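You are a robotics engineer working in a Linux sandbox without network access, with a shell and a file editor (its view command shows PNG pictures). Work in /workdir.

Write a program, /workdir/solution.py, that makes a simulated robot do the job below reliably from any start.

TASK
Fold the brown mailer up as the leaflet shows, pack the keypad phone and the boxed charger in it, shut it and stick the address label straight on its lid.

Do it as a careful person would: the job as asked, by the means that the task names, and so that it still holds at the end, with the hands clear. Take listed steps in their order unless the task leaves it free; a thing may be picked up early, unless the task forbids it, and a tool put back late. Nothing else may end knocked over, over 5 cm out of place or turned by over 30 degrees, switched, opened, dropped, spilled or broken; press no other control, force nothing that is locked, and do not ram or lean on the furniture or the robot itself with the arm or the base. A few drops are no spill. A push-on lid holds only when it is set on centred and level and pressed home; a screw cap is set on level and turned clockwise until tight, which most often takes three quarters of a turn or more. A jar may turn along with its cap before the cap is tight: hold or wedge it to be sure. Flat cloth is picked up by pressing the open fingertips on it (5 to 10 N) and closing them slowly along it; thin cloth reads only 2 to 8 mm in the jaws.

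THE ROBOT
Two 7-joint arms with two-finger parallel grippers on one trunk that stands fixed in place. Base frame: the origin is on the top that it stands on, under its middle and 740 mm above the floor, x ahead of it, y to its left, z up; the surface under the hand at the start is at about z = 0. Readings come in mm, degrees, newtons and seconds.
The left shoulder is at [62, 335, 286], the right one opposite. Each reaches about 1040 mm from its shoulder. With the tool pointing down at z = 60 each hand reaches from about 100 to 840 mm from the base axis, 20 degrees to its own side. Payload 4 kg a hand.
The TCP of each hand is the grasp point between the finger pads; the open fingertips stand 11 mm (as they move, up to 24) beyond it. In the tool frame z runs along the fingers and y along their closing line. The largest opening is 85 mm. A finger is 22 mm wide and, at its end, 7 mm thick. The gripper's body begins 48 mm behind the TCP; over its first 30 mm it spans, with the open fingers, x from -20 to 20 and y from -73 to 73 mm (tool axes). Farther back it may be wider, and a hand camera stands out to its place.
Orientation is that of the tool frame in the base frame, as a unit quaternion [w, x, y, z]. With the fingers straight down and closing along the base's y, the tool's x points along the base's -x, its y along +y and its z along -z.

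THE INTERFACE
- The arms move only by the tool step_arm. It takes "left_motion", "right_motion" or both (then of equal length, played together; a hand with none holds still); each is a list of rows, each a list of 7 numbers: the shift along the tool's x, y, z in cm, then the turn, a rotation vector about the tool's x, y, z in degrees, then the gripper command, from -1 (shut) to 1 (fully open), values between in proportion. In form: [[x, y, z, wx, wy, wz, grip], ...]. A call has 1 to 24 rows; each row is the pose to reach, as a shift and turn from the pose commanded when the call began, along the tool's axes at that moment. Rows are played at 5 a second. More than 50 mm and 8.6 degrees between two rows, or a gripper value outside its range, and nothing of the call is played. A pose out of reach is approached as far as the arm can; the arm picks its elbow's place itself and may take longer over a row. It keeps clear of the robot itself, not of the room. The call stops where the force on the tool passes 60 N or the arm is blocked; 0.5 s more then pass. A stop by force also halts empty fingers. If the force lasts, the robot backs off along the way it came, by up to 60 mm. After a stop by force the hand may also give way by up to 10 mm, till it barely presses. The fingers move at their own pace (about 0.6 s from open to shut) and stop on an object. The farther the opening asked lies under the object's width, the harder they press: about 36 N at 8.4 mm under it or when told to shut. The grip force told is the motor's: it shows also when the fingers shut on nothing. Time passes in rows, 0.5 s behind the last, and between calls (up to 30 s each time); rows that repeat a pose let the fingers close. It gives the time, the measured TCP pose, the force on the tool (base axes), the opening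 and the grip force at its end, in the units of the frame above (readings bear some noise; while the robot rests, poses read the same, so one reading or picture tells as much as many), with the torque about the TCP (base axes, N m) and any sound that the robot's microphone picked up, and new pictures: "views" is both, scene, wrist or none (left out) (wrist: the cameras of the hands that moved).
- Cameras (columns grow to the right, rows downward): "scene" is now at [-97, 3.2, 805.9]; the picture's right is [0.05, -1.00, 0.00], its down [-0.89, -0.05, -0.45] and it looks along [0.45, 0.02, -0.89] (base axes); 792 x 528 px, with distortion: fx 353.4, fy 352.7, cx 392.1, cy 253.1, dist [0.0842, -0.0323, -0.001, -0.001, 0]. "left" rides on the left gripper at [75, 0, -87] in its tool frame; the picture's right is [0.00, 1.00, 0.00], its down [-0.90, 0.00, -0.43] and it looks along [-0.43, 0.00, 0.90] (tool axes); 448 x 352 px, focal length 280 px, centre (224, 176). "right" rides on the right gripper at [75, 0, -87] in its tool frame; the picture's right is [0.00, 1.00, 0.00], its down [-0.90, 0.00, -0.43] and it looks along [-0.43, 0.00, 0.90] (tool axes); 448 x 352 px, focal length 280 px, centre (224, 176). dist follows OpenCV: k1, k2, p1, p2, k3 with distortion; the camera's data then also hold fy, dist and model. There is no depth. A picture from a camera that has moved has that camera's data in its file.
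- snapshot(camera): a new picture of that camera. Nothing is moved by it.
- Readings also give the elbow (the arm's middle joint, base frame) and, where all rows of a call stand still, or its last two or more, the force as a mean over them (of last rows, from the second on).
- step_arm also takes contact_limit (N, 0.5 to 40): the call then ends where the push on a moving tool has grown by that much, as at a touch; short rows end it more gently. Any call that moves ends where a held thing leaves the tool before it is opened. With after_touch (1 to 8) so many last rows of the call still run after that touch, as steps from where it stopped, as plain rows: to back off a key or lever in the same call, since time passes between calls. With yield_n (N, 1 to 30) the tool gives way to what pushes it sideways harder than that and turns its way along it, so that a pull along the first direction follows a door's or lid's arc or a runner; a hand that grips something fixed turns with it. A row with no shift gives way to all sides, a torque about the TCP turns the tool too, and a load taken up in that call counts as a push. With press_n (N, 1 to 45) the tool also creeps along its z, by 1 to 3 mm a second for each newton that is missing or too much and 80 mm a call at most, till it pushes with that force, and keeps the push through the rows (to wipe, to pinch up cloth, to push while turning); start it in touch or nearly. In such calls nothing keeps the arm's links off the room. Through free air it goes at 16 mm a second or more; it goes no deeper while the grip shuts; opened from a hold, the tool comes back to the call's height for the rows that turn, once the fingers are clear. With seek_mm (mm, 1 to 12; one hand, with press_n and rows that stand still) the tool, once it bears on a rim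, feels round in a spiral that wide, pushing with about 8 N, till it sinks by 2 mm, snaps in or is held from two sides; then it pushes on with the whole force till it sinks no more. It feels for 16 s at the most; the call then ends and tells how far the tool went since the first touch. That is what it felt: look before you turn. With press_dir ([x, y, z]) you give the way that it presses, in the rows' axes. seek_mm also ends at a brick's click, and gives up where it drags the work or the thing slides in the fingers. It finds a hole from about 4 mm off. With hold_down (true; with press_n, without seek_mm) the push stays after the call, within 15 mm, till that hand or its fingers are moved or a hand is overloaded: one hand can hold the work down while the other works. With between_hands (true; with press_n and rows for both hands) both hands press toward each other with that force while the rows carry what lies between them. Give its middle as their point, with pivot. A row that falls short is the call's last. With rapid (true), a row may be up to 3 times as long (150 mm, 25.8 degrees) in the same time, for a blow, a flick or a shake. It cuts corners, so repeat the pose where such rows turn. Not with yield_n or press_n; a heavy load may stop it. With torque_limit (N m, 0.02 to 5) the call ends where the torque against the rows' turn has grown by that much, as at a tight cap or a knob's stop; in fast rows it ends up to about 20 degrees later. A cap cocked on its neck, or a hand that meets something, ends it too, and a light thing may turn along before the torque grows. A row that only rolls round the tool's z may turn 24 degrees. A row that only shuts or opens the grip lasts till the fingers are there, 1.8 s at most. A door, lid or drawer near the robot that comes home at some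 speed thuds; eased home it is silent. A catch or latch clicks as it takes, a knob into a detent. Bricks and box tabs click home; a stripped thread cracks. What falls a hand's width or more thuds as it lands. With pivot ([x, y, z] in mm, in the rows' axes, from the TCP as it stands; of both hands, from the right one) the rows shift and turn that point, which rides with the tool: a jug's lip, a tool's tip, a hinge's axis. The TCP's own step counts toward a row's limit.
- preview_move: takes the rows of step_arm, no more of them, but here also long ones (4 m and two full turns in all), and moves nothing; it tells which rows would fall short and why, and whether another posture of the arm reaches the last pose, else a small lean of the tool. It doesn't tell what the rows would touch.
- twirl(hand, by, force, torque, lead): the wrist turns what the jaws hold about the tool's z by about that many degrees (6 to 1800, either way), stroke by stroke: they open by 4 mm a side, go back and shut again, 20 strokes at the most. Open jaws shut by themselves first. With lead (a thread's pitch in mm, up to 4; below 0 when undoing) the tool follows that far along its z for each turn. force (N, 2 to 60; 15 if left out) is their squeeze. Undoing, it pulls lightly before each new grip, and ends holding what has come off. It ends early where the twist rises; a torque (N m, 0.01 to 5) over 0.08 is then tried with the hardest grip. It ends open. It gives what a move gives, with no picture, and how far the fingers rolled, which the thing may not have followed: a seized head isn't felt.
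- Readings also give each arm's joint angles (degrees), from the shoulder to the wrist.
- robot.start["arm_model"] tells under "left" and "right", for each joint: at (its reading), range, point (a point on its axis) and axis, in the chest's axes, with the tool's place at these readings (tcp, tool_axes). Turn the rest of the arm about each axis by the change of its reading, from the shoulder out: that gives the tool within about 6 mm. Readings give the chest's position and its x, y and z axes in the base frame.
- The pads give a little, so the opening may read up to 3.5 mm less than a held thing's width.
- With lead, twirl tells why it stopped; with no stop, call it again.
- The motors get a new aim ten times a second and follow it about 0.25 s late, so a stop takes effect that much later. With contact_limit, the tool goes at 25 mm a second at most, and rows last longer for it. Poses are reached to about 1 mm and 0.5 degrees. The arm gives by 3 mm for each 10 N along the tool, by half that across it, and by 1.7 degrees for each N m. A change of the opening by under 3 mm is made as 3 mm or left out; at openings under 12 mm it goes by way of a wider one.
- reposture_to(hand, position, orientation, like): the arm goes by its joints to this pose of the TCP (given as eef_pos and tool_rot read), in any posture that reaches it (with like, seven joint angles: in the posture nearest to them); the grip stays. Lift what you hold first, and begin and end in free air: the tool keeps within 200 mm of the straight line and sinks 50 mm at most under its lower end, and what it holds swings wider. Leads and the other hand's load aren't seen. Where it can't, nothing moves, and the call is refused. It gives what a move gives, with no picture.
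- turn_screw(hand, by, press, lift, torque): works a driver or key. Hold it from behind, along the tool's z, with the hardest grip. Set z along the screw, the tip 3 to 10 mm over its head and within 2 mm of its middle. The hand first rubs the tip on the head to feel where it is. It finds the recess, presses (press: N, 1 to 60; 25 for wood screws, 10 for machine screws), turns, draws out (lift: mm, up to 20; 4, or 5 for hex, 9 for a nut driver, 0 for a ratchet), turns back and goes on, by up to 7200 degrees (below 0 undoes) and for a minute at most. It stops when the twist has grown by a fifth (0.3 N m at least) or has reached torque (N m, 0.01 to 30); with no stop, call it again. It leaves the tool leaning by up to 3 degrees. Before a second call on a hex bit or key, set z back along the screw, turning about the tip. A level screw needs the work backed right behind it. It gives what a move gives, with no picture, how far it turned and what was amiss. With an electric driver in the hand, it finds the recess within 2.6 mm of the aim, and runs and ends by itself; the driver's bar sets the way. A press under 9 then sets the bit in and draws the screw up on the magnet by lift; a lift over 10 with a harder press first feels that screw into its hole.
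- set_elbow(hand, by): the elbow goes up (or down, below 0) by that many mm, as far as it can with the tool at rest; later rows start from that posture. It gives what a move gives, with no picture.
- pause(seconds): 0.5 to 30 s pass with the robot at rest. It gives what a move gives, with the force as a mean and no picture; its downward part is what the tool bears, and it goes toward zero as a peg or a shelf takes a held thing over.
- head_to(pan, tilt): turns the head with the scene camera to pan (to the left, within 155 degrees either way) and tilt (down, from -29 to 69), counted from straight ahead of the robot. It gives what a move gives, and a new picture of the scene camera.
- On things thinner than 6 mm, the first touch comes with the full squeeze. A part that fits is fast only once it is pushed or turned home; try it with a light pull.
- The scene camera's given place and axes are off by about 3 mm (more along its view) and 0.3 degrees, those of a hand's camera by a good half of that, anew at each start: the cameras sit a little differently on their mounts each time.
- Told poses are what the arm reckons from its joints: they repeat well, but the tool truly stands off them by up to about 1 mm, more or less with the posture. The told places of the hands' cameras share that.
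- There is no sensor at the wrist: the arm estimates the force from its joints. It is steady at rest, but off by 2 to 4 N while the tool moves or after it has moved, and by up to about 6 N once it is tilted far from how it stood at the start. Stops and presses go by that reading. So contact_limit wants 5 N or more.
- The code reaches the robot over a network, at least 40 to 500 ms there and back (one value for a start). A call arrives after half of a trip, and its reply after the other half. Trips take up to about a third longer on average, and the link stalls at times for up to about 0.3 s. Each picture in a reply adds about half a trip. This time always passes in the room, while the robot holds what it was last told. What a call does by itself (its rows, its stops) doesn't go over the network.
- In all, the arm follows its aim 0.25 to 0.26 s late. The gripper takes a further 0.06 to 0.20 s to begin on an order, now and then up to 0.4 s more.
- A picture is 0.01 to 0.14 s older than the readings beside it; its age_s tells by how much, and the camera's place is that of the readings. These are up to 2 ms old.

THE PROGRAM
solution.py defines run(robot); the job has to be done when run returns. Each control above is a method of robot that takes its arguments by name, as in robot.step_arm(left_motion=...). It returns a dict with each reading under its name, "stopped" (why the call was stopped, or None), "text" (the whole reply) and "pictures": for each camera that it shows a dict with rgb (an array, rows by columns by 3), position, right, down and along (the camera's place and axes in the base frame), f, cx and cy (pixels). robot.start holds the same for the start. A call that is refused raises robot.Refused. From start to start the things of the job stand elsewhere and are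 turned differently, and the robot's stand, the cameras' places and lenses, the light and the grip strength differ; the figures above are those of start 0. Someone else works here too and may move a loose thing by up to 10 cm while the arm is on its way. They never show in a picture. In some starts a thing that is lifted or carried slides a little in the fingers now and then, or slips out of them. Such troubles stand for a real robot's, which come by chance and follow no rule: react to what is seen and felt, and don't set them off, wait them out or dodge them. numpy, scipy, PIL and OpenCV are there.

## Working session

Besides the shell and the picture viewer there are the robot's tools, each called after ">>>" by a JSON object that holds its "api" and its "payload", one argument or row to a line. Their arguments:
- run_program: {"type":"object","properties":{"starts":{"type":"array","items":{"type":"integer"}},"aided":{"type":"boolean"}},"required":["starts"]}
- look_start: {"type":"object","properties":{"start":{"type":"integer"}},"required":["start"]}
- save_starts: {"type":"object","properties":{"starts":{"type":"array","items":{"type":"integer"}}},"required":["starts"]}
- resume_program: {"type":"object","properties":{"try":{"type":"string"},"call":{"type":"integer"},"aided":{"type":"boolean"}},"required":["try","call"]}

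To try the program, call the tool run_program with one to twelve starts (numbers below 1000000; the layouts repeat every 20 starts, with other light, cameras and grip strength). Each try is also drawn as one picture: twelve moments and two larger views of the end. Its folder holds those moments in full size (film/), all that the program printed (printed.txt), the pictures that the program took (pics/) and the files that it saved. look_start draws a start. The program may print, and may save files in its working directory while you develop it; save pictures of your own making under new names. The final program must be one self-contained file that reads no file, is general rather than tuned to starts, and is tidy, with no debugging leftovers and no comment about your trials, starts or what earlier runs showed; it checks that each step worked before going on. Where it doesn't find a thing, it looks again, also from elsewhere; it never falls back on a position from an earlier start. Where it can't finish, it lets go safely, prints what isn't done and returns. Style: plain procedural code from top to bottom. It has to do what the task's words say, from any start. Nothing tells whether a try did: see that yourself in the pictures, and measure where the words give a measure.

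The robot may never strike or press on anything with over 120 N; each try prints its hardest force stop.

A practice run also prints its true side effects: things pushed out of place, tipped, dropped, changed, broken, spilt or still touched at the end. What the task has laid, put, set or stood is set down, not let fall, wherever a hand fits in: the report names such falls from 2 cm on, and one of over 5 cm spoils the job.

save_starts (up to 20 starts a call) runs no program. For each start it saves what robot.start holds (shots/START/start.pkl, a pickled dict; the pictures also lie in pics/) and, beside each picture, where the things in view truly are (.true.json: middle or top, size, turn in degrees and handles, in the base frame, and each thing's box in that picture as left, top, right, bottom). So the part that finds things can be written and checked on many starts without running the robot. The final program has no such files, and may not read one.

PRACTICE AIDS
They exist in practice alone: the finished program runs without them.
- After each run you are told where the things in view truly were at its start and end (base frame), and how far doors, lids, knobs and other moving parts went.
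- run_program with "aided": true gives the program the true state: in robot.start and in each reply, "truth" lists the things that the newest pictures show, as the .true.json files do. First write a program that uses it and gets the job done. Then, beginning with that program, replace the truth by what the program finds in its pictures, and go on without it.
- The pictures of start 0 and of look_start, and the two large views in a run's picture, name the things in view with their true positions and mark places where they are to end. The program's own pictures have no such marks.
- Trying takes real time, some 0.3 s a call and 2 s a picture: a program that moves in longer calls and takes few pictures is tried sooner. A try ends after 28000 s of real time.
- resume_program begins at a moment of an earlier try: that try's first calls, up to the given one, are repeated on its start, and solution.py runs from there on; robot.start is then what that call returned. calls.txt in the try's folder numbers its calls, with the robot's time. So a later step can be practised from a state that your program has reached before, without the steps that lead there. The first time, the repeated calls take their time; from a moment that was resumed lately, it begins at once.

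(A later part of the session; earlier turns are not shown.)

>>> {"api": "run_program", "payload": {
  "starts": [1016,1017,1023,1020,1022,1019,1005,1007],
  "aided": true
}}

```text
start 1016: the program ran to its end; ended at 145 s after 106 calls; force stops 0; side effects: none; picture: runs/074_start1016/film.png
truly, at the start (base frame, mm): brown mailer middle [400.0, 33.0, 2.0], turned -102.0 degrees; keypad phone middle [161.0, 197.0, 8.0], turned -154.0 degrees; brown mailer inside top [404.0, 32.0, 3.0], turned -102.0 degrees; boxed charger middle [180.0, 412.0, 12.0], turned -1.0 degrees; address label middle [179.0, -230.0, 75.0], turned -118.0 degrees; leaflet middle [639.0, 406.0, 133.0], turned -89.0 degrees; brown mailer right back ear middle [457.0, -101.0, 2.0], turned to 0.0 degrees (shut 90.0, open 0.0); brown mailer right outer wall middle [372.0, -94.0, 2.0], turned to -0.0 degrees (shut 90.0, open 0.0); brown mailer right lid wing middle [542.0, -111.0, 2.0], turned to 0.0 degrees (shut 90.0, open 0.0); brown mailer back wall middle [484.0, 15.0, 2.0], turned to -0.0 degrees (shut 90.0, open 0.0); brown mailer right wall top middle [365.0, -128.0, 2.0], turned to 0.0 degrees (shut 90.0, open 0.0); brown mailer right inner wall middle [358.0, -162.0, 2.0], turned to 0.0 degrees (shut 90.0, open 0.0); brown mailer lid middle [566.0, -3.0, 2.0], turned to -0.0 degrees (shut 90.0, open 0.0); brown mailer right front ear middle [293.0, -65.0, 2.0], turned to -0.0 degrees (shut 90.0, open 0.0); brown mailer front wall middle [317.0, 51.0, 2.0], turned to 0.0 degrees (shut 90.0, open 0.0); brown mailer left inner wall middle [443.0, 227.0, 2.0], turned to 0.0 degrees (shut 90.0, open 0.0)
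truly, at the end (base frame, mm): brown mailer middle [400.0, 33.0, 2.0], turned -102.0 degrees; keypad phone middle [161.0, 197.0, 8.0], turned -154.0 degrees; brown mailer inside top [404.0, 32.0, 3.0], turned -102.0 degrees; boxed charger middle [180.0, 412.0, 12.0], turned -1.0 degrees; address label middle [179.0, -231.0, 76.0], turned -118.0 degrees; label feeder middle [212.0, -248.0, 38.0], turned -118.0 degrees; brown mailer right front ear middle [293.0, -65.0, 2.0], turned to -0.0 degrees (shut 90.0, open 0.0); brown mailer right inner wall middle [358.0, -162.0, 2.0], turned to 0.0 degrees (shut 90.0, open 0.0); brown mailer right wall top middle [365.0, -128.0, 2.0], turned to 0.0 degrees (shut 90.0, open 0.0); brown mailer right outer wall middle [372.0, -94.0, 2.0], turned to -0.0 degrees (shut 90.0, open 0.0); brown mailer right back ear middle [457.0, -101.0, 2.0], turned to 0.0 degrees (shut 90.0, open 0.0); brown mailer front wall middle [317.0, 51.0, 2.0], turned to 0.0 degrees (shut 90.0, open 0.0); brown mailer right lid wing middle [542.0, -111.0, 2.0], turned to 0.0 degrees (shut 90.0, open 0.0); brown mailer back wall middle [484.0, 15.0, 2.0], turned to -0.0 degrees (shut 90.0, open 0.0); brown mailer lid middle [566.0, -3.0, 2.0], turned to -0.0 degrees (shut 90.0, open 0.0); brown mailer left front ear middle [343.0, 167.0, 2.0], turned to -0.0 degrees (shut 90.0, open 0.0)
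truly, parts that move: brown mailer right back ear turns from 90 (shut) to 0 (open) degrees: 0 at the start, 0 to 0 on the way, 0 at the end; brown mailer right outer wall turns from 90 (shut) to 0 (open) degrees: -0 at the start, -0 to -0 on the way, -0 at the end; brown mailer right lid wing turns from 90 (shut) to 0 (open) degrees: 0 at the start, 0 to 0 on the way, 0 at the end; brown mailer back wall turns from 90 (shut) to 0 (open) degrees: -0 at the start, -0 to -0 on the way, -0 at the end; brown mailer right wall top turns from 90 (shut) to 0 (open) degrees: 0 at the start, 0 to 0 on the way, 0 at the end; brown mailer right inner wall turns from 90 (shut) to 0 (open) degrees: 0 at the start, 0 to 0 on the way, 0 at the end; brown mailer lid turns from 90 (shut) to 0 (open) degrees: -0 at the start, -0 to -0 on the way, -0 at the end; brown mailer right front ear turns from 90 (shut) to 0 (open) degrees: -0 at the start, -0 to -0 on the way, -0 at the end

start 1017: the program ran to its end; ended at 146 s after 95 calls; force stops 0; side effects: post label is still touched; picture: runs/074_start1017/film.png
truly, at the start (base frame, mm): brown mailer middle [397.0, -177.0, 2.0], turned -111.0 degrees; keypad phone middle [154.0, 209.0, 8.0], turned 18.0 degrees; brown mailer inside top [401.0, -178.0, 3.0], turned -111.0 degrees; boxed charger middle [118.0, -7.0, 12.0], turned 63.0 degrees; address label middle [352.0, -510.0, 75.0], turned -68.0 degrees; brown mailer left front ear middle [361.0, -36.0, 2.0], turned to -0.0 degrees (shut 90.0, open 0.0); brown mailer left outer wall middle [444.0, -56.0, 2.0], turned to -0.0 degrees (shut 90.0, open 0.0); brown mailer left wall top middle [457.0, -23.0, 2.0], turned to 0.0 degrees (shut 90.0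, open 0.0); brown mailer left inner wall middle [469.0, 9.0, 2.0], turned to 0.0 degrees (shut 90.0, open 0.0); label feeder middle [386.0, -497.0, 38.0], turned -68.0 degrees; brown mailer front wall middle [318.0, -146.0, 2.0], turned to 0.0 degrees (shut 90.0, open 0.0); brown mailer left back ear middle [518.0, -96.0, 2.0], turned to 0.0 degrees (shut 90.0, open 0.0); brown mailer right back ear middle [433.0, -318.0, 2.0], turned to 0.0 degrees (shut 90.0, open 0.0); brown mailer right inner wall middle [325.0, -362.0, 2.0], turned to 0.0 degrees (shut 90.0, open 0.0); brown mailer right wall top middle [337.0, -330.0, 2.0], turned to 0.0 degrees (shut 90.0, open 0.0); brown mailer right lid wing middle [515.0, -341.0, 2.0], turned to 0.0 degrees (shut 90.0, open 0.0)
truly, at the end (base frame, mm): brown mailer middle [397.0, -177.0, 2.0], turned -111.0 degrees; keypad phone middle [154.0, 209.0, 8.0], turned 18.0 degrees; brown mailer inside top [401.0, -178.0, 3.0], turned -111.0 degrees; boxed charger middle [118.0, -7.0, 12.0], turned 63.0 degrees; address label middle [340.0, -516.0, 159.0], turned -62.0 degrees; label feeder middle [386.0, -497.0, 38.0], turned -68.0 degrees; brown mailer right inner wall middle [325.0, -362.0, 2.0], turned to 0.0 degrees (shut 90.0, open 0.0); leaflet middle [607.0, 208.0, 133.0], turned -86.0 degrees; brown mailer right wall top middle [337.0, -330.0, 2.0], turned to 0.0 degrees (shut 90.0, open 0.0); brown mailer right back ear middle [433.0, -318.0, 2.0], turned to 0.0 degrees (shut 90.0, open 0.0); brown mailer right outer wall middle [350.0, -298.0, 2.0], turned to -0.0 degrees (shut 90.0, open 0.0); brown mailer right lid wing middle [515.0, -341.0, 2.0], turned to 0.0 degrees (shut 90.0, open 0.0); brown mailer left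 inner wall middle [469.0, 9.0, 2.0], turned to 0.0 degrees (shut 90.0, open 0.0); brown mailer left front ear middle [361.0, -36.0, 2.0], turned to -0.0 degrees (shut 90.0, open 0.0); brown mailer left wall top middle [457.0, -23.0, 2.0], turned to 0.0 degrees (shut 90.0, open 0.0); brown mailer right front ear middle [276.0, -257.0, 2.0], turned to -0.0 degrees (shut 90.0, open 0.0)
truly, parts that move: brown mailer left front ear turns from 90 (shut) to 0 (open) degrees: -0 at the start, -0 to -0 on the way, -0 at the end; brown mailer left outer wall turns from 90 (shut) to 0 (open) degrees: -0 at the start, -0 to -0 on the way, -0 at the end; brown mailer left wall top turns from 90 (shut) to 0 (open) degrees: 0 at the start, 0 to 0 on the way, 0 at the end; brown mailer left inner wall turns from 90 (shut) to 0 (open) degrees: 0 at the start, 0 to 0 on the way, 0 at the end; brown mailer front wall turns from 90 (shut) to 0 (open) degrees: 0 at the start, 0 to 0 on the way, 0 at the end; brown mailer left back ear turns from 90 (shut) to 0 (open) degrees: 0 at the start, 0 to 0 on the way, 0 at the end; brown mailer right back ear turns from 90 (shut) to 0 (open) degrees: 0 at the start, 0 to 0 on the way, 0 at the end; brown mailer right inner wall turns from 90 (shut) to 0 (open) degrees: 0 at the start, 0 to 0 on the way, 0 at the end
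The hands could not be cleared: there is no clear way for the arm.

start 1023: the program ran to its end; ended at 97 s after 76 calls; force stops 0; side effects: none; picture: runs/074_start1023/film.png
truly, at the start (base frame, mm): brown mailer middle [355.0, -53.0, 2.0], turned -69.0 degrees; keypad phone middle [299.0, 298.0, 8.0], turned -37.0 degrees; brown mailer inside top [359.0, -52.0, 3.0], turned -69.0 degrees; boxed charger middle [102.0, 131.0, 12.0], turned -97.0 degrees; address label middle [252.0, -378.0, 75.0], turned -67.0 degrees; brown mailer left lid wing middle [474.0, 111.0, 2.0], turned to 0.0 degrees (shut 90.0, open 0.0); brown mailer left back ear middle [391.0, 88.0, 2.0], turned to 0.0 degrees (shut 90.0, open 0.0); brown mailer lid middle [513.0, 8.0, 2.0], turned to -0.0 degrees (shut 90.0, open 0.0); brown mailer back wall middle [435.0, -22.0, 2.0], turned to -0.0 degrees (shut 90.0, open 0.0); brown mailer left outer wall middle [308.0, 68.0, 2.0], turned to -0.0 degrees (shut 90.0, open 0.0); brown mailer left wall top middle [296.0, 101.0, 2.0], turned to 0.0 degrees (shut 90.0, open 0.0); brown mailer left inner wall middle [283.0, 132.0, 2.0], turned to 0.0 degrees (shut 90.0, open 0.0); brown mailer tuck flap middle [588.0, 37.0, 2.0], turned to -0.0 degrees (shut 90.0, open 0.0); brown mailer right inner wall middle [427.0, -239.0, 2.0], turned to 0.0 degrees (shut 90.0, open 0.0); brown mailer right wall top middle [415.0, -207.0, 2.0], turned to 0.0 degrees (shut 90.0, open 0.0); brown mailer right outer wall middle [402.0, -174.0, 2.0], turned to -0.0 degrees (shut 90.0, open 0.0)
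truly, at the end (base frame, mm): brown mailer middle [355.0, -53.0, 2.0], turned -69.0 degrees; keypad phone middle [299.0, 298.0, 8.0], turned -37.0 degrees; brown mailer inside top [359.0, -52.0, 3.0], turned -69.0 degrees; boxed charger middle [102.0, 131.0, 12.0], turned -97.0 degrees; address label middle [252.0, -378.0, 76.0], turned -67.0 degrees; label feeder middle [286.0, -363.0, 38.0], turned -67.0 degrees; brown mailer right front ear middle [320.0, -194.0, 2.0], turned to -0.0 degrees (shut 90.0, open 0.0); brown mailer left inner wall middle [283.0, 132.0, 2.0], turned to 0.0 degrees (shut 90.0, open 0.0); brown mailer left back ear middle [391.0, 88.0, 2.0], turned to 0.0 degrees (shut 90.0, open 0.0); brown mailer left wall top middle [296.0, 101.0, 2.0], turned to 0.0 degrees (shut 90.0, open 0.0); brown mailer right inner wall middle [427.0, -239.0, 2.0], turned to 0.0 degrees (shut 90.0, open 0.0); brown mailer left lid wing middle [474.0, 111.0, 2.0], turned to 0.0 degrees (shut 90.0, open 0.0); brown mailer left outer wall middle [308.0, 68.0, 2.0], turned to -0.0 degrees (shut 90.0, open 0.0); leaflet middle [597.0, 358.0, 133.0], turned -89.0 degrees; brown mailer right wall top middle [415.0, -207.0, 2.0], turned to 0.0 degrees (shut 90.0, open 0.0); brown mailer right outer wall middle [402.0, -174.0, 2.0], turned to -0.0 degrees (shut 90.0, open 0.0)
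truly, parts that move: brown mailer left lid wing turns from 90 (shut) to 0 (open) degrees: 0 at the start, 0 to 0 on the way, 0 at the end; brown mailer left back ear turns from 90 (shut) to 0 (open) degrees: 0 at the start, 0 to 0 on the way, 0 at the end; brown mailer lid turns from 90 (shut) to 0 (open) degrees: -0 at the start, -0 to -0 on the way, -0 at the end; brown mailer back wall turns from 90 (shut) to 0 (open) degrees: -0 at the start, -0 to -0 on the way, -0 at the end; brown mailer left outer wall turns from 90 (shut) to 0 (open) degrees: -0 at the start, -0 to -0 on the way, -0 at the end; brown mailer left wall top turns from 90 (shut) to 0 (open) degrees: 0 at the start, 0 to 0 on the way, 0 at the end; brown mailer left inner wall turns from 90 (shut) to 0 (open) degrees: 0 at the start, 0 to 0 on the way, 0 at the end; brown mailer tuck flap turns from 90 (shut) to 0 (open) degrees: -0 at the start, -0 to -0 on the way, -0 at the end

start 1020: the program ran to its end; ended at 116 s after 80 calls; force stops 0; side effects: post label is still touched; picture: runs/074_start1020/film.png
truly, at the start (base frame, mm): brown mailer middle [214.0, 145.0, 2.0], turned -125.0 degrees; keypad phone middle [553.0, 226.0, 8.0], turned -118.0 degrees; brown mailer inside top [218.0, 143.0, 3.0], turned -125.0 degrees; boxed charger middle [470.0, 371.0, 12.0], turned -157.0 degrees; address label middle [132.0, -198.0, 75.0], turned -117.0 degrees; brown mailer tuck flap middle [418.0, 0.0, 2.0], turned to -0.0 degrees (shut 90.0, open 0.0); brown mailer lid middle [352.0, 47.0, 2.0], turned to -0.0 degrees (shut 90.0, open 0.0); brown mailer right lid wing middle [289.0, -43.0, 2.0], turned to 0.0 degrees (shut 90.0, open 0.0); brown mailer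 back wall middle [284.0, 95.0, 2.0], turned to -0.0 degrees (shut 90.0, open 0.0); brown mailer left lid wing middle [416.0, 136.0, 2.0], turned to 0.0 degrees (shut 90.0, open 0.0); brown mailer right back ear middle [214.0, 0.0, 2.0], turned to 0.0 degrees (shut 90.0, open 0.0); brown mailer left back ear middle [352.0, 193.0, 2.0], turned to 0.0 degrees (shut 90.0, open 0.0); brown mailer right outer wall middle [139.0, 39.0, 2.0], turned to -0.0 degrees (shut 90.0, open 0.0); brown mailer right wall top middle [119.0, 11.0, 2.0], turned to 0.0 degrees (shut 90.0, open 0.0); brown mailer left outer wall middle [290.0, 251.0, 2.0], turned to -0.0 degrees (shut 90.0, open 0.0); brown mailer left inner wall middle [330.0, 307.0, 2.0], turned to 0.0 degrees (shut 90.0, open 0.0)
truly, at the end (base frame, mm): brown mailer middle [214.0, 145.0, 2.0], turned -125.0 degrees; keypad phone middle [553.0, 226.0, 8.0], turned -118.0 degrees; brown mailer inside top [218.0, 143.0, 3.0], turned -125.0 degrees; boxed charger middle [470.0, 371.0, 12.0], turned -157.0 degrees; address label middle [121.0, -194.0, 164.0], turned -109.0 degrees; label feeder middle [165.0, -215.0, 38.0], turned -117.0 degrees; brown mailer left back ear middle [352.0, 193.0, 2.0], turned to 0.0 degrees (shut 90.0, open 0.0); brown mailer left wall top middle [310.0, 279.0, 2.0], turned to 0.0 degrees (shut 90.0, open 0.0); brown mailer left outer wall middle [290.0, 251.0, 2.0], turned to -0.0 degrees (shut 90.0, open 0.0); brown mailer left inner wall middle [330.0, 307.0, 2.0], turned to 0.0 degrees (shut 90.0, open 0.0); brown mailer left lid wing middle [416.0, 136.0, 2.0], turned to 0.0 degrees (shut 90.0, open 0.0); brown mailer right inner wall middle [99.0, -17.0, 2.0], turned to 0.0 degrees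 (shut 90.0, open 0.0); brown mailer back wall middle [284.0, 95.0, 2.0], turned to -0.0 degrees (shut 90.0, open 0.0); brown mailer left front ear middle [215.0, 291.0, 2.0], turned to -0.0 degrees (shut 90.0, open 0.0); brown mailer right wall top middle [119.0, 11.0, 2.0], turned to 0.0 degrees (shut 90.0, open 0.0); brown mailer lid middle [352.0, 47.0, 2.0], turned to -0.0 degrees (shut 90.0, open 0.0)
truly, parts that move: brown mailer tuck flap turns from 90 (shut) to 0 (open) degrees: -0 at the start, -0 to -0 on the way, -0 at the end; brown mailer lid turns from 90 (shut) to 0 (open) degrees: -0 at the start, -0 to -0 on the way, -0 at the end; brown mailer right lid wing turns from 90 (shut) to 0 (open) degrees: 0 at the start, 0 to 0 on the way, 0 at the end; brown mailer back wall turns from 90 (shut) to 0 (open) degrees: -0 at the start, -0 to -0 on the way, -0 at the end; brown mailer left lid wing turns from 90 (shut) to 0 (open) degrees: 0 at the start, 0 to 0 on the way, 0 at the end; brown mailer right back ear turns from 90 (shut) to 0 (open) degrees: 0 at the start, 0 to 0 on the way, 0 at the end; brown mailer left back ear turns from 90 (shut) to 0 (open) degrees: 0 at the start, 0 to 0 on the way, 0 at the end; brown mailer right outer wall turns from 90 (shut) to 0 (open) degrees: -0 at the start, -0 to -0 on the way, -0 at the end
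The hands could not be cleared: there is no clear way for the arm.

start 1022: the program ran to its end; ended at 97 s after 61 calls; force stops 0; side effects: none; picture: runs/074_start1022/film.png
truly, at the start (base frame, mm): brown mailer middle [334.0, 13.0, 2.0], turned -115.0 degrees; keypad phone middle [135.0, 207.0, 8.0], turned -126.0 degrees; brown mailer inside top [337.0, 11.0, 3.0], turned -115.0 degrees; boxed charger middle [273.0, 341.0, 12.0], turned 20.0 degrees; address label middle [438.0, -312.0, 75.0], turned -64.0 degrees; label feeder middle [471.0, -295.0, 38.0], turned -64.0 degrees; brown mailer right lid wing middle [442.0, -158.0, 2.0], turned to 0.0 degrees (shut 90.0, open 0.0); brown mailer tuck flap middle [561.0, -91.0, 2.0], turned to -0.0 degrees (shut 90.0, open 0.0); brown mailer lid middle [488.0, -57.0, 2.0], turned to -0.0 degrees (shut 90.0, open 0.0); brown mailer right back ear middle [361.0, -130.0, 2.0], turned to 0.0 degrees (shut 90.0, open 0.0); brown mailer back wall middle [411.0, -23.0, 2.0], turned to -0.0 degrees (shut 90.0, open 0.0); brown mailer left lid wing middle [534.0, 43.0, 2.0], turned to 0.0 degrees (shut 90.0, open 0.0); brown mailer left inner wall middle [416.0, 194.0, 2.0], turned to 0.0 degrees (shut 90.0, open 0.0); brown mailer left wall top middle [402.0, 163.0, 2.0], turned to 0.0 degrees (shut 90.0, open 0.0); brown mailer right outer wall middle [279.0, -105.0, 2.0], turned to -0.0 degrees (shut 90.0, open 0.0); brown mailer left outer wall middle [388.0, 131.0, 2.0], turned to -0.0 degrees (shut 90.0, open 0.0)
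truly, at the end (base frame, mm): brown mailer middle [334.0, 13.0, 2.0], turned -115.0 degrees; keypad phone middle [135.0, 207.0, 8.0], turned -126.0 degrees; brown mailer inside top [337.0, 11.0, 3.0], turned -115.0 degrees; boxed charger middle [273.0, 341.0, 12.0], turned 20.0 degrees; address label middle [436.0, -312.0, 75.0], turned -63.0 degrees; label feeder middle [471.0, -295.0, 38.0], turned -63.0 degrees; brown mailer right lid wing middle [442.0, -158.0, 2.0], turned to 0.0 degrees (shut 90.0, open 0.0); brown mailer left inner wall middle [416.0, 194.0, 2.0], turned to 0.0 degrees (shut 90.0, open 0.0); brown mailer left wall top middle [402.0, 163.0, 2.0], turned to 0.0 degrees (shut 90.0, open 0.0); brown mailer left front ear middle [306.0, 156.0, 2.0], turned to -0.0 degrees (shut 90.0, open 0.0); brown mailer left outer wall middle [388.0, 131.0, 2.0], turned to -0.0 degrees (shut 90.0, open 0.0); brown mailer right back ear middle [361.0, -130.0, 2.0], turned to 0.0 degrees (shut 90.0, open 0.0); brown mailer left back ear middle [459.0, 86.0, 2.0], turned to 0.0 degrees (shut 90.0, open 0.0); brown mailer right inner wall middle [251.0, -168.0, 2.0], turned to 0.0 degrees (shut 90.0, open 0.0); brown mailer right wall top middle [265.0, -137.0, 2.0], turned to 0.0 degrees (shut 90.0, open 0.0); brown mailer tuck flap middle [561.0, -91.0, 2.0], turned to -0.0 degrees (shut 90.0, open 0.0)
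truly, parts that move: brown mailer right lid wing turns from 90 (shut) to 0 (open) degrees: 0 at the start, 0 to 0 on the way, 0 at the end; brown mailer tuck flap turns from 90 (shut) to 0 (open) degrees: -0 at the start, -0 to -0 on the way, -0 at the end; brown mailer lid turns from 90 (shut) to 0 (open) degrees: -0 at the start, -0 to -0 on the way, -0 at the end; brown mailer right back ear turns from 90 (shut) to 0 (open) degrees: 0 at the start, 0 to 0 on the way, 0 at the end; brown mailer back wall turns from 90 (shut) to 0 (open) degrees: -0 at the start, -0 to -0 on the way, -0 at the end; brown mailer left lid wing turns from 90 (shut) to 0 (open) degrees: 0 at the start, 0 to 0 on the way, 0 at the end; brown mailer left inner wall turns from 90 (shut) to 0 (open) degrees: 0 at the start, 0 to 0 on the way, 0 at the end; brown mailer left wall top turns from 90 (shut) to 0 (open) degrees: 0 at the start, 0 to 0 on the way, 0 at the end

start 1019: the program ran to its end; ended at 131 s after 79 calls; force stops 0; side effects: none; picture: runs/074_start1019/film.png
truly, at the start (base frame, mm): brown mailer middle [315.0, 219.0, 2.0], turned 65.0 degrees; keypad phone middle [247.0, 473.0, 8.0], turned 1.0 degrees; brown mailer inside top [311.0, 220.0, 3.0], turned 65.0 degrees; boxed charger middle [424.0, 512.0, 12.0], turned -100.0 degrees; address label middle [203.0, -204.0, 75.0], turned -124.0 degrees; brown mailer left front ear middle [340.0, 75.0, 2.0], turned to -0.0 degrees (shut 90.0, open 0.0); leaflet middle [632.0, 484.0, 133.0], turned -91.0 degrees; brown mailer left wall top middle [244.0, 70.0, 2.0], turned to 0.0 degrees (shut 90.0, open 0.0); brown mailer left inner wall middle [229.0, 39.0, 2.0], turned to 0.0 degrees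 (shut 90.0, open 0.0); brown mailer left outer wall middle [259.0, 101.0, 2.0], turned to -0.0 degrees (shut 90.0, open 0.0); brown mailer front wall middle [392.0, 182.0, 2.0], turned to 0.0 degrees (shut 90.0, open 0.0); brown mailer right inner wall middle [400.0, 398.0, 2.0], turned to 0.0 degrees (shut 90.0, open 0.0); label feeder middle [234.0, -224.0, 38.0], turned -124.0 degrees; brown mailer left back ear middle [188.0, 148.0, 2.0], turned to 0.0 degrees (shut 90.0, open 0.0); brown mailer right wall top middle [385.0, 368.0, 2.0], turned to 0.0 degrees (shut 90.0, open 0.0); brown mailer right back ear middle [290.0, 362.0, 2.0], turned to 0.0 degrees (shut 90.0, open 0.0)
truly, at the end (base frame, mm): brown mailer middle [315.0, 219.0, 2.0], turned 65.0 degrees; keypad phone middle [247.0, 473.0, 8.0], turned 1.0 degrees; brown mailer inside top [311.0, 220.0, 3.0], turned 65.0 degrees; address label middle [202.0, -205.0, 75.0], turned -124.0 degrees; label feeder middle [234.0, -224.0, 38.0], turned -124.0 degrees; brown mailer left inner wall middle [229.0, 39.0, 2.0], turned to 0.0 degrees (shut 90.0, open 0.0); brown mailer left wall top middle [244.0, 70.0, 2.0], turned to 0.0 degrees (shut 90.0, open 0.0); brown mailer left outer wall middle [259.0, 101.0, 2.0], turned to -0.0 degrees (shut 90.0, open 0.0); brown mailer left front ear middle [340.0, 75.0, 2.0], turned to -0.0 degrees (shut 90.0, open 0.0); brown mailer left back ear middle [188.0, 148.0, 2.0], turned to 0.0 degrees (shut 90.0, open 0.0); brown mailer left lid wing middle [114.0, 192.0, 2.0], turned to 0.0 degrees (shut 90.0, open 0.0); brown mailer front wall middle [392.0, 182.0, 2.0], turned to 0.0 degrees (shut 90.0, open 0.0); wide plug middle [376.0, -552.0, 4.0], turned -90.0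 degrees; brown mailer back wall middle [237.0, 255.0, 2.0], turned to -0.0 degrees (shut 90.0, open 0.0); white lead middle [283.0, -572.0, 2.0]; narrow plug middle [376.0, -592.0, 4.0], turned -90.0 degrees
truly, parts that move: brown mailer left front ear turns from 90 (shut) to 0 (open) degrees: -0 at the start, -0 to -0 on the way, -0 at the end; brown mailer left wall top turns from 90 (shut) to 0 (open) degrees: 0 at the start, 0 to 0 on the way, 0 at the end; brown mailer left inner wall turns from 90 (shut) to 0 (open) degrees: 0 at the start, 0 to 0 on the way, 0 at the end; brown mailer left outer wall turns from 90 (shut) to 0 (open) degrees: -0 at the start, -0 to -0 on the way, -0 at the end; brown mailer front wall turns from 90 (shut) to 0 (open) degrees: 0 at the start, 0 to 0 on the way, 0 at the end; brown mailer right inner wall turns from 90 (shut) to 0 (open) degrees: 0 at the start, 0 to 0 on the way, 0 at the end; brown mailer left back ear turns from 90 (shut) to 0 (open) degrees: 0 at the start, 0 to 0 on the way, 0 at the end; brown mailer right wall top turns from 90 (shut) to 0 (open) degrees: 0 at the start, 0 to 0 on the way, 0 at the end

start 1005: the program ran to its end; ended at 163 s after 95 calls; force stops 0; side effects: none; picture: runs/074_start1005/film.png
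truly, at the start (base frame, mm): brown mailer middle [344.0, 218.0, 2.0], turned -84.0 degrees; keypad phone middle [167.0, 581.0, 8.0], turned 146.0 degrees; brown mailer inside top [348.0, 219.0, 3.0], turned -84.0 degrees; boxed charger middle [375.0, 647.0, 12.0], turned -42.0 degrees; address label middle [240.0, -131.0, 75.0], turned -54.0 degrees; brown mailer right wall top middle [362.0, 55.0, 2.0], turned to 0.0 degrees (shut 90.0, open 0.0); brown mailer right inner wall middle [365.0, 20.0, 2.0], turned to 0.0 degrees (shut 90.0, open 0.0); brown mailer right outer wall middle [358.0, 89.0, 2.0], turned to -0.0 degrees (shut 90.0, open 0.0); brown mailer right back ear middle [440.0, 109.0, 2.0], turned to 0.0 degrees (shut 90.0, open 0.0); label feeder middle [270.0, -109.0, 38.0], turned -54.0 degrees; brown mailer right front ear middle [273.0, 91.0, 2.0], turned to -0.0 degrees (shut 90.0, open 0.0); brown mailer right lid wing middle [525.0, 127.0, 2.0], turned to 0.0 degrees (shut 90.0, open 0.0); brown mailer back wall middle [429.0, 228.0, 2.0], turned to -0.0 degrees (shut 90.0, open 0.0); brown mailer front wall middle [259.0, 209.0, 2.0], turned to 0.0 degrees (shut 90.0, open 0.0); brown mailer lid middle [513.0, 237.0, 2.0], turned to -0.0 degrees (shut 90.0, open 0.0); brown mailer left inner wall middle [323.0, 416.0, 2.0], turned to 0.0 degrees (shut 90.0, open 0.0)
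truly, at the end (base frame, mm): brown mailer middle [344.0, 218.0, 2.0], turned -84.0 degrees; keypad phone middle [167.0, 581.0, 8.0], turned 146.0 degrees; brown mailer inside top [348.0, 219.0, 3.0], turned -84.0 degrees; boxed charger middle [375.0, 647.0, 12.0], turned -42.0 degrees; address label middle [240.0, -131.0, 76.0], turned -53.0 degrees; label feeder middle [270.0, -109.0, 38.0], turned -54.0 degrees; brown mailer back wall middle [429.0, 228.0, 2.0], turned to -0.0 degrees (shut 90.0, open 0.0); brown mailer right inner wall middle [365.0, 20.0, 2.0], turned to 0.0 degrees (shut 90.0, open 0.0); brown mailer front wall middle [259.0, 209.0, 2.0], turned to 0.0 degrees (shut 90.0, open 0.0); brown mailer left back ear middle [415.0, 345.0, 2.0], turned to 0.0 degrees (shut 90.0, open 0.0); brown mailer left outer wall middle [330.0, 348.0, 2.0], turned to -0.0 degrees (shut 90.0, open 0.0); brown mailer right back ear middle [440.0, 109.0, 2.0], turned to 0.0 degrees (shut 90.0, open 0.0); brown mailer right outer wall middle [358.0, 89.0, 2.0], turned to -0.0 degrees (shut 90.0, open 0.0); brown mailer lid middle [513.0, 237.0, 2.0], turned to -0.0 degrees (shut 90.0, open 0.0); brown mailer right wall top middle [362.0, 55.0, 2.0], turned to 0.0 degrees (shut 90.0, open 0.0); brown mailer left front ear middle [248.0, 328.0, 2.0], turned to -0.0 degrees (shut 90.0, open 0.0)
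truly, parts that move: brown mailer right wall top turns from 90 (shut) to 0 (open) degrees: 0 at the start, 0 to 0 on the way, 0 at the end; brown mailer right inner wall turns from 90 (shut) to 0 (open) degrees: 0 at the start, 0 to 0 on the way, 0 at the end; brown mailer right outer wall turns from 90 (shut) to 0 (open) degrees: -0 at the start, -0 to -0 on the way, -0 at the end; brown mailer right back ear turns from 90 (shut) to 0 (open) degrees: 0 at the start, 0 to 0 on the way, 0 at the end; brown mailer right front ear turns from 90 (shut) to 0 (open) degrees: -0 at the start, -0 to -0 on the way, -0 at the end; brown mailer right lid wing turns from 90 (shut) to 0 (open) degrees: 0 at the start, 0 to 0 on the way, 0 at the end; brown mailer back wall turns from 90 (shut) to 0 (open) degrees: -0 at the start, -0 to -0 on the way, -0 at the end; brown mailer front wall turns from 90 (shut) to 0 (open) degrees: 0 at the start, 0 to 0 on the way, 0 at the end

start 1007: the program ran to its end; ended at 121 s after 80 calls; force stops 0; side effects: post label is still touched; picture: runs/074_start1007/film.png
truly, at the start (base frame, mm): brown mailer middle [287.0, 155.0, 2.0], turned 9.0 degrees; keypad phone middle [501.0, 317.0, 8.0], turned 97.0 degrees; brown mailer inside top [286.0, 159.0, 3.0], turned 9.0 degrees; boxed charger middle [543.0, 492.0, 12.0], turned 147.0 degrees; address label middle [158.0, -158.0, 75.0], turned -157.0 degrees; brown mailer right front ear middle [417.0, 90.0, 2.0], turned to -0.0 degrees (shut 90.0, open 0.0); brown mailer front wall middle [300.0, 70.0, 2.0], turned to 0.0 degrees (shut 90.0, open 0.0); brown mailer right outer wall middle [415.0, 175.0, 2.0], turned to -0.0 degrees (shut 90.0, open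 0.0); brown mailer right wall top middle [450.0, 180.0, 2.0], turned to 0.0 degrees (shut 90.0, open 0.0); brown mailer right inner wall middle [484.0, 186.0, 2.0], turned to 0.0 degrees (shut 90.0, open 0.0); brown mailer right back ear middle [391.0, 256.0, 2.0], turned to 0.0 degrees (shut 90.0, open 0.0); brown mailer left front ear middle [183.0, 53.0, 2.0], turned to -0.0 degrees (shut 90.0, open 0.0); brown mailer back wall middle [274.0, 239.0, 2.0], turned to -0.0 degrees (shut 90.0, open 0.0); brown mailer left outer wall middle [159.0, 134.0, 2.0], turned to -0.0 degrees (shut 90.0, open 0.0); brown mailer left wall top middle [124.0, 129.0, 2.0], turned to 0.0 degrees (shut 90.0, open 0.0); brown mailer left back ear middle [157.0, 219.0, 2.0], turned to 0.0 degrees (shut 90.0, open 0.0)
truly, at the end (base frame, mm): brown mailer middle [287.0, 155.0, 2.0], turned 9.0 degrees; keypad phone middle [501.0, 317.0, 8.0], turned 97.0 degrees; brown mailer inside top [286.0, 159.0, 3.0], turned 9.0 degrees; boxed charger middle [543.0, 492.0, 12.0], turned 147.0 degrees; address label middle [155.0, -164.0, 91.0], turned -157.0 degrees; label feeder middle [173.0, -192.0, 38.0], turned -157.0 degrees; brown mailer left front ear middle [183.0, 53.0, 2.0], turned to -0.0 degrees (shut 90.0, open 0.0); brown mailer front wall middle [300.0, 70.0, 2.0], turned to 0.0 degrees (shut 90.0, open 0.0); brown mailer left outer wall middle [159.0, 134.0, 2.0], turned to -0.0 degrees (shut 90.0, open 0.0); brown mailer left wall top middle [124.0, 129.0, 2.0], turned to 0.0 degrees (shut 90.0, open 0.0); brown mailer left inner wall middle [90.0, 124.0, 2.0], turned to 0.0 degrees (shut 90.0, open 0.0); brown mailer right front ear middle [417.0, 90.0, 2.0], turned to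 -0.0 degrees (shut 90.0, open 0.0); brown mailer left back ear middle [157.0, 219.0, 2.0], turned to 0.0 degrees (shut 90.0, open 0.0); brown mailer right outer wall middle [415.0, 175.0, 2.0], turned to -0.0 degrees (shut 90.0, open 0.0); brown mailer back wall middle [274.0, 239.0, 2.0], turned to -0.0 degrees (shut 90.0, open 0.0); wide plug middle [-124.0, -373.0, 4.0], turned -135.0 degrees
truly, parts that move: brown mailer right front ear turns from 90 (shut) to 0 (open) degrees: -0 at the start, -0 to -0 on the way, -0 at the end; brown mailer front wall turns from 90 (shut) to 0 (open) degrees: 0 at the start, 0 to 0 on the way, 0 at the end; brown mailer right outer wall turns from 90 (shut) to 0 (open) degrees: -0 at the start, -0 to -0 on the way, -0 at the end; brown mailer right wall top turns from 90 (shut) to 0 (open) degrees: 0 at the start, 0 to 0 on the way, 0 at the end; brown mailer right inner wall turns from 90 (shut) to 0 (open) degrees: 0 at the start, 0 to 0 on the way, 0 at the end; brown mailer right back ear turns from 90 (shut) to 0 (open) degrees: 0 at the start, 0 to 0 on the way, 0 at the end; brown mailer left front ear turns from 90 (shut) to 0 (open) degrees: -0 at the start, -0 to -0 on the way, -0 at the end; brown mailer back wall turns from 90 (shut) to 0 (open) degrees: -0 at the start, -0 to -0 on the way, -0 at the end
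The hands could not be cleared: a pose was out of reach.
```

```bash
cd /workdir; for d in runs/074_*; do echo "## $d"; grep -E "^P |^F[0-9]+ (run|look_at_label)|^!!" $d/log.txt | sed 's/^F[0-9]* run [a-z]* /   /; s/\[[-0-9. ]*\] \(0\.\)/\1/' | tr '\n' '|' | sed 's/|P/\nP/g' | cut -c1-200; echo; grep -E "^m[0-9]+ peel_label" $d/log.txt | sed 's/.*F\[/[/; s/ e[0-9].*//; s/  */ /g' | tr '\n' ' '; echo; done
```

```text
## runs/074_start1005
P phone 26 left 180 -20|   0.41 78:0 err[ 1.3 -2.2 -0.5]|   None 0.00 0:0 None
P phone 42 left 0 -20|   0.43 78:2 err[-1.4 1. -0.5]|   None 0.00 0:0 None
P phone 20 left 180 -35|   0.33 70:0 err[ 2.3 -2.7 -0.5]|   None 0.01 0:0 None
P charger 61 left 0 0|   0.50 59:0 err[1.7 0.4 0.1]|   None 0.08 2:0 None
P charger 36 left 0 0|   0.50 59:0 err[ 1.7 0.5 -0.1]|   None 0.08 2:0 None
P charger 64 left 270 0|   0.50 56:0 err[ 0.7 -0.9 -0. ]|   None 0.08 3:0 None
P label ('right', [1, 0, 60], 25, 0, 20)|F73 look_at_label label 0.43 82:0 err[-0.4 -0.2 0.5]|

[ 1 -2 2] w12.9 [ 0 -1 1] w0.3 [0 0 2] w0.3 [1 1 1] w0.3 [0 0 1] w0.3 [ 1 -0 1] w0.3 [-1 -1 -0] w0.3 [-0 -0 1] w0.3 [ 0 -0 2] w0.3 
## runs/074_start1007
P phone 62 left 0 0|   0.50 81:0 err[ 1.2 0.2 -0.1]|   None 0.38 19:0 None
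P phone 37 left 0 0|   0.49 80:1 err[ 1. 0.5 -0.1]|   None 0.41 19:0 None
P phone 59 left 180 0|   0.49 77:2 err[ 0.2 -1.4 0.1]|   None 0.41 19:0 None
P charger 61 left 180 0|   0.50 60:0 err[ 1.2 -0.8 -0. ]|   None 0.50 14:0 None
P charger 36 left 180 0|   0.50 60:0 err[ 1.2 -0.6 -0.1]|   None 0.50 14:0 None
P charger 56 left 90 0|   0.50 55:0 err[ 0.7 -1.7 -0.1]|   None 0.50 13:0 None
P label ('left', [-1, 180, 30], 35, 0, 20)|F63 look_at_label label 0.30 61:0 err[ 0.9 -2.6 0.5]|!! m80 let_down ['left hand out of reach, approached as far as the arm can: row 10 (row 10: the arm woul

[-1 -2 -0] w12.5 [-0 1 0] w0.5 [1 3 1] w0.5 [-1 3 -0] w0.5 [-1 -2 -1] w0.5 [-2 -2 -0] w0.5 [-1 -1 -1] w0.5 [ 0 -2 0] w0.5 [-1 -3 0] w0.5 
## runs/074_start1016
P phone 21 right 0 -20|   0.39 79:0 err[ 1.9 1.4 -0.6]|   0.45 34:1 err[ 3.6 2.8 -1.6]
P phone 0 left 0 -35|   0.19 68:2 err[ 2.4 2. -0.2]|   0.49 25:0 err[-1.5 0.3 -0.7]
P phone 38 right 180 20|   0.50 80:0 err[ 0.2 -0.2 -0.7]|   0.49 25:0 err[-2.3 -0.2 0.6]
P charger 69 left 270 -35|   0.46 33:0 err[ 1.2 1.8 -0.2]|   None 0.11 6:0 None
P charger 44 left 270 -35|   0.46 33:0 err[ 1.4 1.8 -0.2]|   None 0.11 6:0 None
P charger 19 left 270 -35|   0.47 33:0 err[ 1. 1.7 -0.2]|   None 0.11 6:0 None
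P label ('left', [-1, 180, 60], 25, 0, 20)|F86 look_at_label label 0.31 48:0 err[0.6 0.2 0.3]|

[-0 -6 -1] w12.9 [-0 -2 -4] w0.3 [-1 -2 -4] w0.3 [-1 -0 -5] w0.3 [ 0 -2 -5] w0.3 [ 0 -2 -6] w0.3 [ 0 -1 -3] w0.3 [-1 -2 -4] w0.3 [ 1 -3 -5] w0.3 
## runs/074_start1017
P phone 4 left 0 -35|   None -0.13 50:20 None|   0.45 26:0 err[-2.7 -2.2 1. ]|!! m43 >run ['right hand out of reach, approached as far as the arm can: row 1 (row 1: the arm would meet the other arm; s
P trouble a pose was out of reach
P phone 39 right 180 20|   0.43 80:0 err[-0.3 -0.3 0.4]|   0.48 26:0 err[-2.7 -2.7 0.6]
P charger 18 left 180 -20|   0.50 55:0 err[ 1.2 -0. -0.7]|   0.48 29:2 err[ 0.2 -4.4 4.1]
P charger 15 left 270 -20|   0.46 46:0 err[ 0.7 1.2 -0.7]|   0.48 29:1 err[ 0.6 -3.8 3.4]
P charger 23 left 180 -35|   0.42 43:0 err[ 1. -0.3 -0.2]|   0.47 28:1 err[ 1. -3.7 2.6]
P label ('right', [1, 180, 0], 35, 0, 20)|F84 look_at_label label 0.39 83:0 err[ 1.4 -1.1 -0.3]|!! The hands could not be cleared: there is no clear way for the arm.|

[-1 -0 -1] w13.1 [ 1 -2 -0] w0.5 [ 2 -3 -1] w0.5 [-0 0 -2] w0.5 [ 0 -1 -1] w0.5 [ 1 -0 -1] w0.5 [ 0 0 -2] w0.5 [-0 -1 -2] w0.5 [ 0 -1 -2] w0.5 
## runs/074_start1019
P phone 40 left 0 -20|   0.42 77:0 err[0.4 0.7 0.2]|   None 0.15 8:0 None
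P phone 15 left 0 -20|   0.43 77:0 err[0.3 0.8 0. ]|   None 0.11 8:0 None
P phone no room -10
P charger 49 left 90 0|   0.50 56:0 err[-0.3 0.2 -0. ]|   None 0.50 17:0 None
P charger 24 left 90 0|   0.50 56:0 err[-0.3 0.2 0. ]|   None 0.50 17:0 None
P charger 39 left 0 0|   0.50 58:0 err[ 0.2 0.3 -0. ]|   None 0.50 17:0 None
P label ('left', [-1, 180, 45], 25, 0, 20)|F62 look_at_label label 0.35 65:0 err[-0.4 0.4 0.5]|

[-0 1 0] w12.8 [-1 1 0] w0.4 [-1 -2 -4] w0.4 [ 1 -1 -0] w0.4 [-1 -1 -2] w0.4 [-1 -0 -2] w0.4 [-1 -1 -1] w0.4 [ 0 1 -2] w0.4 [ 0 1 -0] w0.4 
## runs/074_start1020
P phone 46 left 0 0|   0.40 80:1 err[ 0.7 -0.8 0.1]|   None 0.34 19:0 None
P phone 21 left 0 0|   0.40 81:0 err[ 1. -0.6 -0.2]|   None 0.34 19:0 None
P phone 63 left 180 0|   0.47 82:0 err[-0.7 -0.7 0. ]|   None 0.33 20:0 None
P charger 51 left 90 0|   0.50 56:0 err[ 1.7 -1.3 0.1]|   None 0.50 14:0 None
P charger 26 left 90 0|   0.50 56:0 err[ 1.7 -1.3 0.2]|   None 0.50 14:0 None
P charger 48 left 180 0|   0.50 60:0 err[ 1.5 -0.1 0.1]|   None 0.39 10:0 None
P label ('right', [1, 180, 15], 55, 0, 20)|F59 look_at_label label 0.36 79:0 err[-0.1 -0.3 0. ]|!! The hands could not be cleared: there is no clear way for the arm.|

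[-2 0 2] w12.7 [-0 -0 2] w0.4 [-1 0 1] w0.4 [ 0 -1 0] w0.4 [-2 -0 -1] w0.4 [-2 2 1] w0.4 [0 1 0] w0.4 [1 0 1] w0.4 [-1 0 -1] w0.4 
## runs/074_start1022
P phone no room -3
P charger 65 left 270 -20|   0.50 48:0 err[ 1. -1.9 0.5]|   None 0.50 17:0 None
P charger 40 left 270 -20|   0.50 48:0 err[ 1.2 -1.8 0.5]|   None 0.50 17:0 None
P charger 36 left 270 -35|   0.48 40:0 err[ 1.1 -1.3 0.5]|   None 0.50 17:0 None
P label ('right', [1, 0, 15], 35, 0, 20)|F44 look_at_label label 0.41 83:0 err[-1.9 0.2 0.6]|

[ 2 -3 3] w13.2 [-1 -1 1] w0.4 [-3 0 1] w0.4 [-3 1 1] w0.4 [-2 0 1] w0.4 [-3 0 1] w0.4 [-4 -0 -0] w0.4 [ 1 -1 1] w0.4 [-0 -3 -0] w0.4 
## runs/074_start1023
P phone 60 left 180 -20|   0.40 76:1 err[-0.4 -0.8 -0.2]|   0.33 26:0 err[-5.9 -3.7 -0.8]
P phone 35 left 180 -20|   0.39 74:2 err[-0.3 -0.5 0.2]|   0.35 26:0 err[-7.3 -2.9 -1. ]
P phone 10 left 180 -20|   0.42 76:0 err[-0.7 -0.8 0.2]|   0.24 26:0 err[-6.3 -2.4 4.2]
P charger 62 left 0 -35|   0.50 49:0 err[-3. -0.2 -0.6]|   0.75 34:0 err[-0.1 -1.1 0. ]
P charger 37 left 0 -35|   0.50 49:0 err[-2.6 -0.3 -0.3]|   0.75 34:0 err[-0.1 -1. -0.1]
P charger 12 left 0 -35|   0.50 49:0 err[-2.6 -0.4 -0.4]|   0.75 34:0 err[-0.3 -1. 0.5]
P label ('right', [1, 0, 30], 35, 0, 20)|F59 look_at_label label 0.45 82:0 err[-0.4 1.3 0.2]|

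[-0 -1 -2] w13.3 [1 0 0] w0.5 [ 1 3 -2] w0.5 [ 1 4 -2] w0.5 [-0 0 -2] w0.5 [-0 1 -2] w0.5 [ 0 -0 -2] w0.5 [-0 1 -2] w0.5 [-0 1 -2] w0.5 
```

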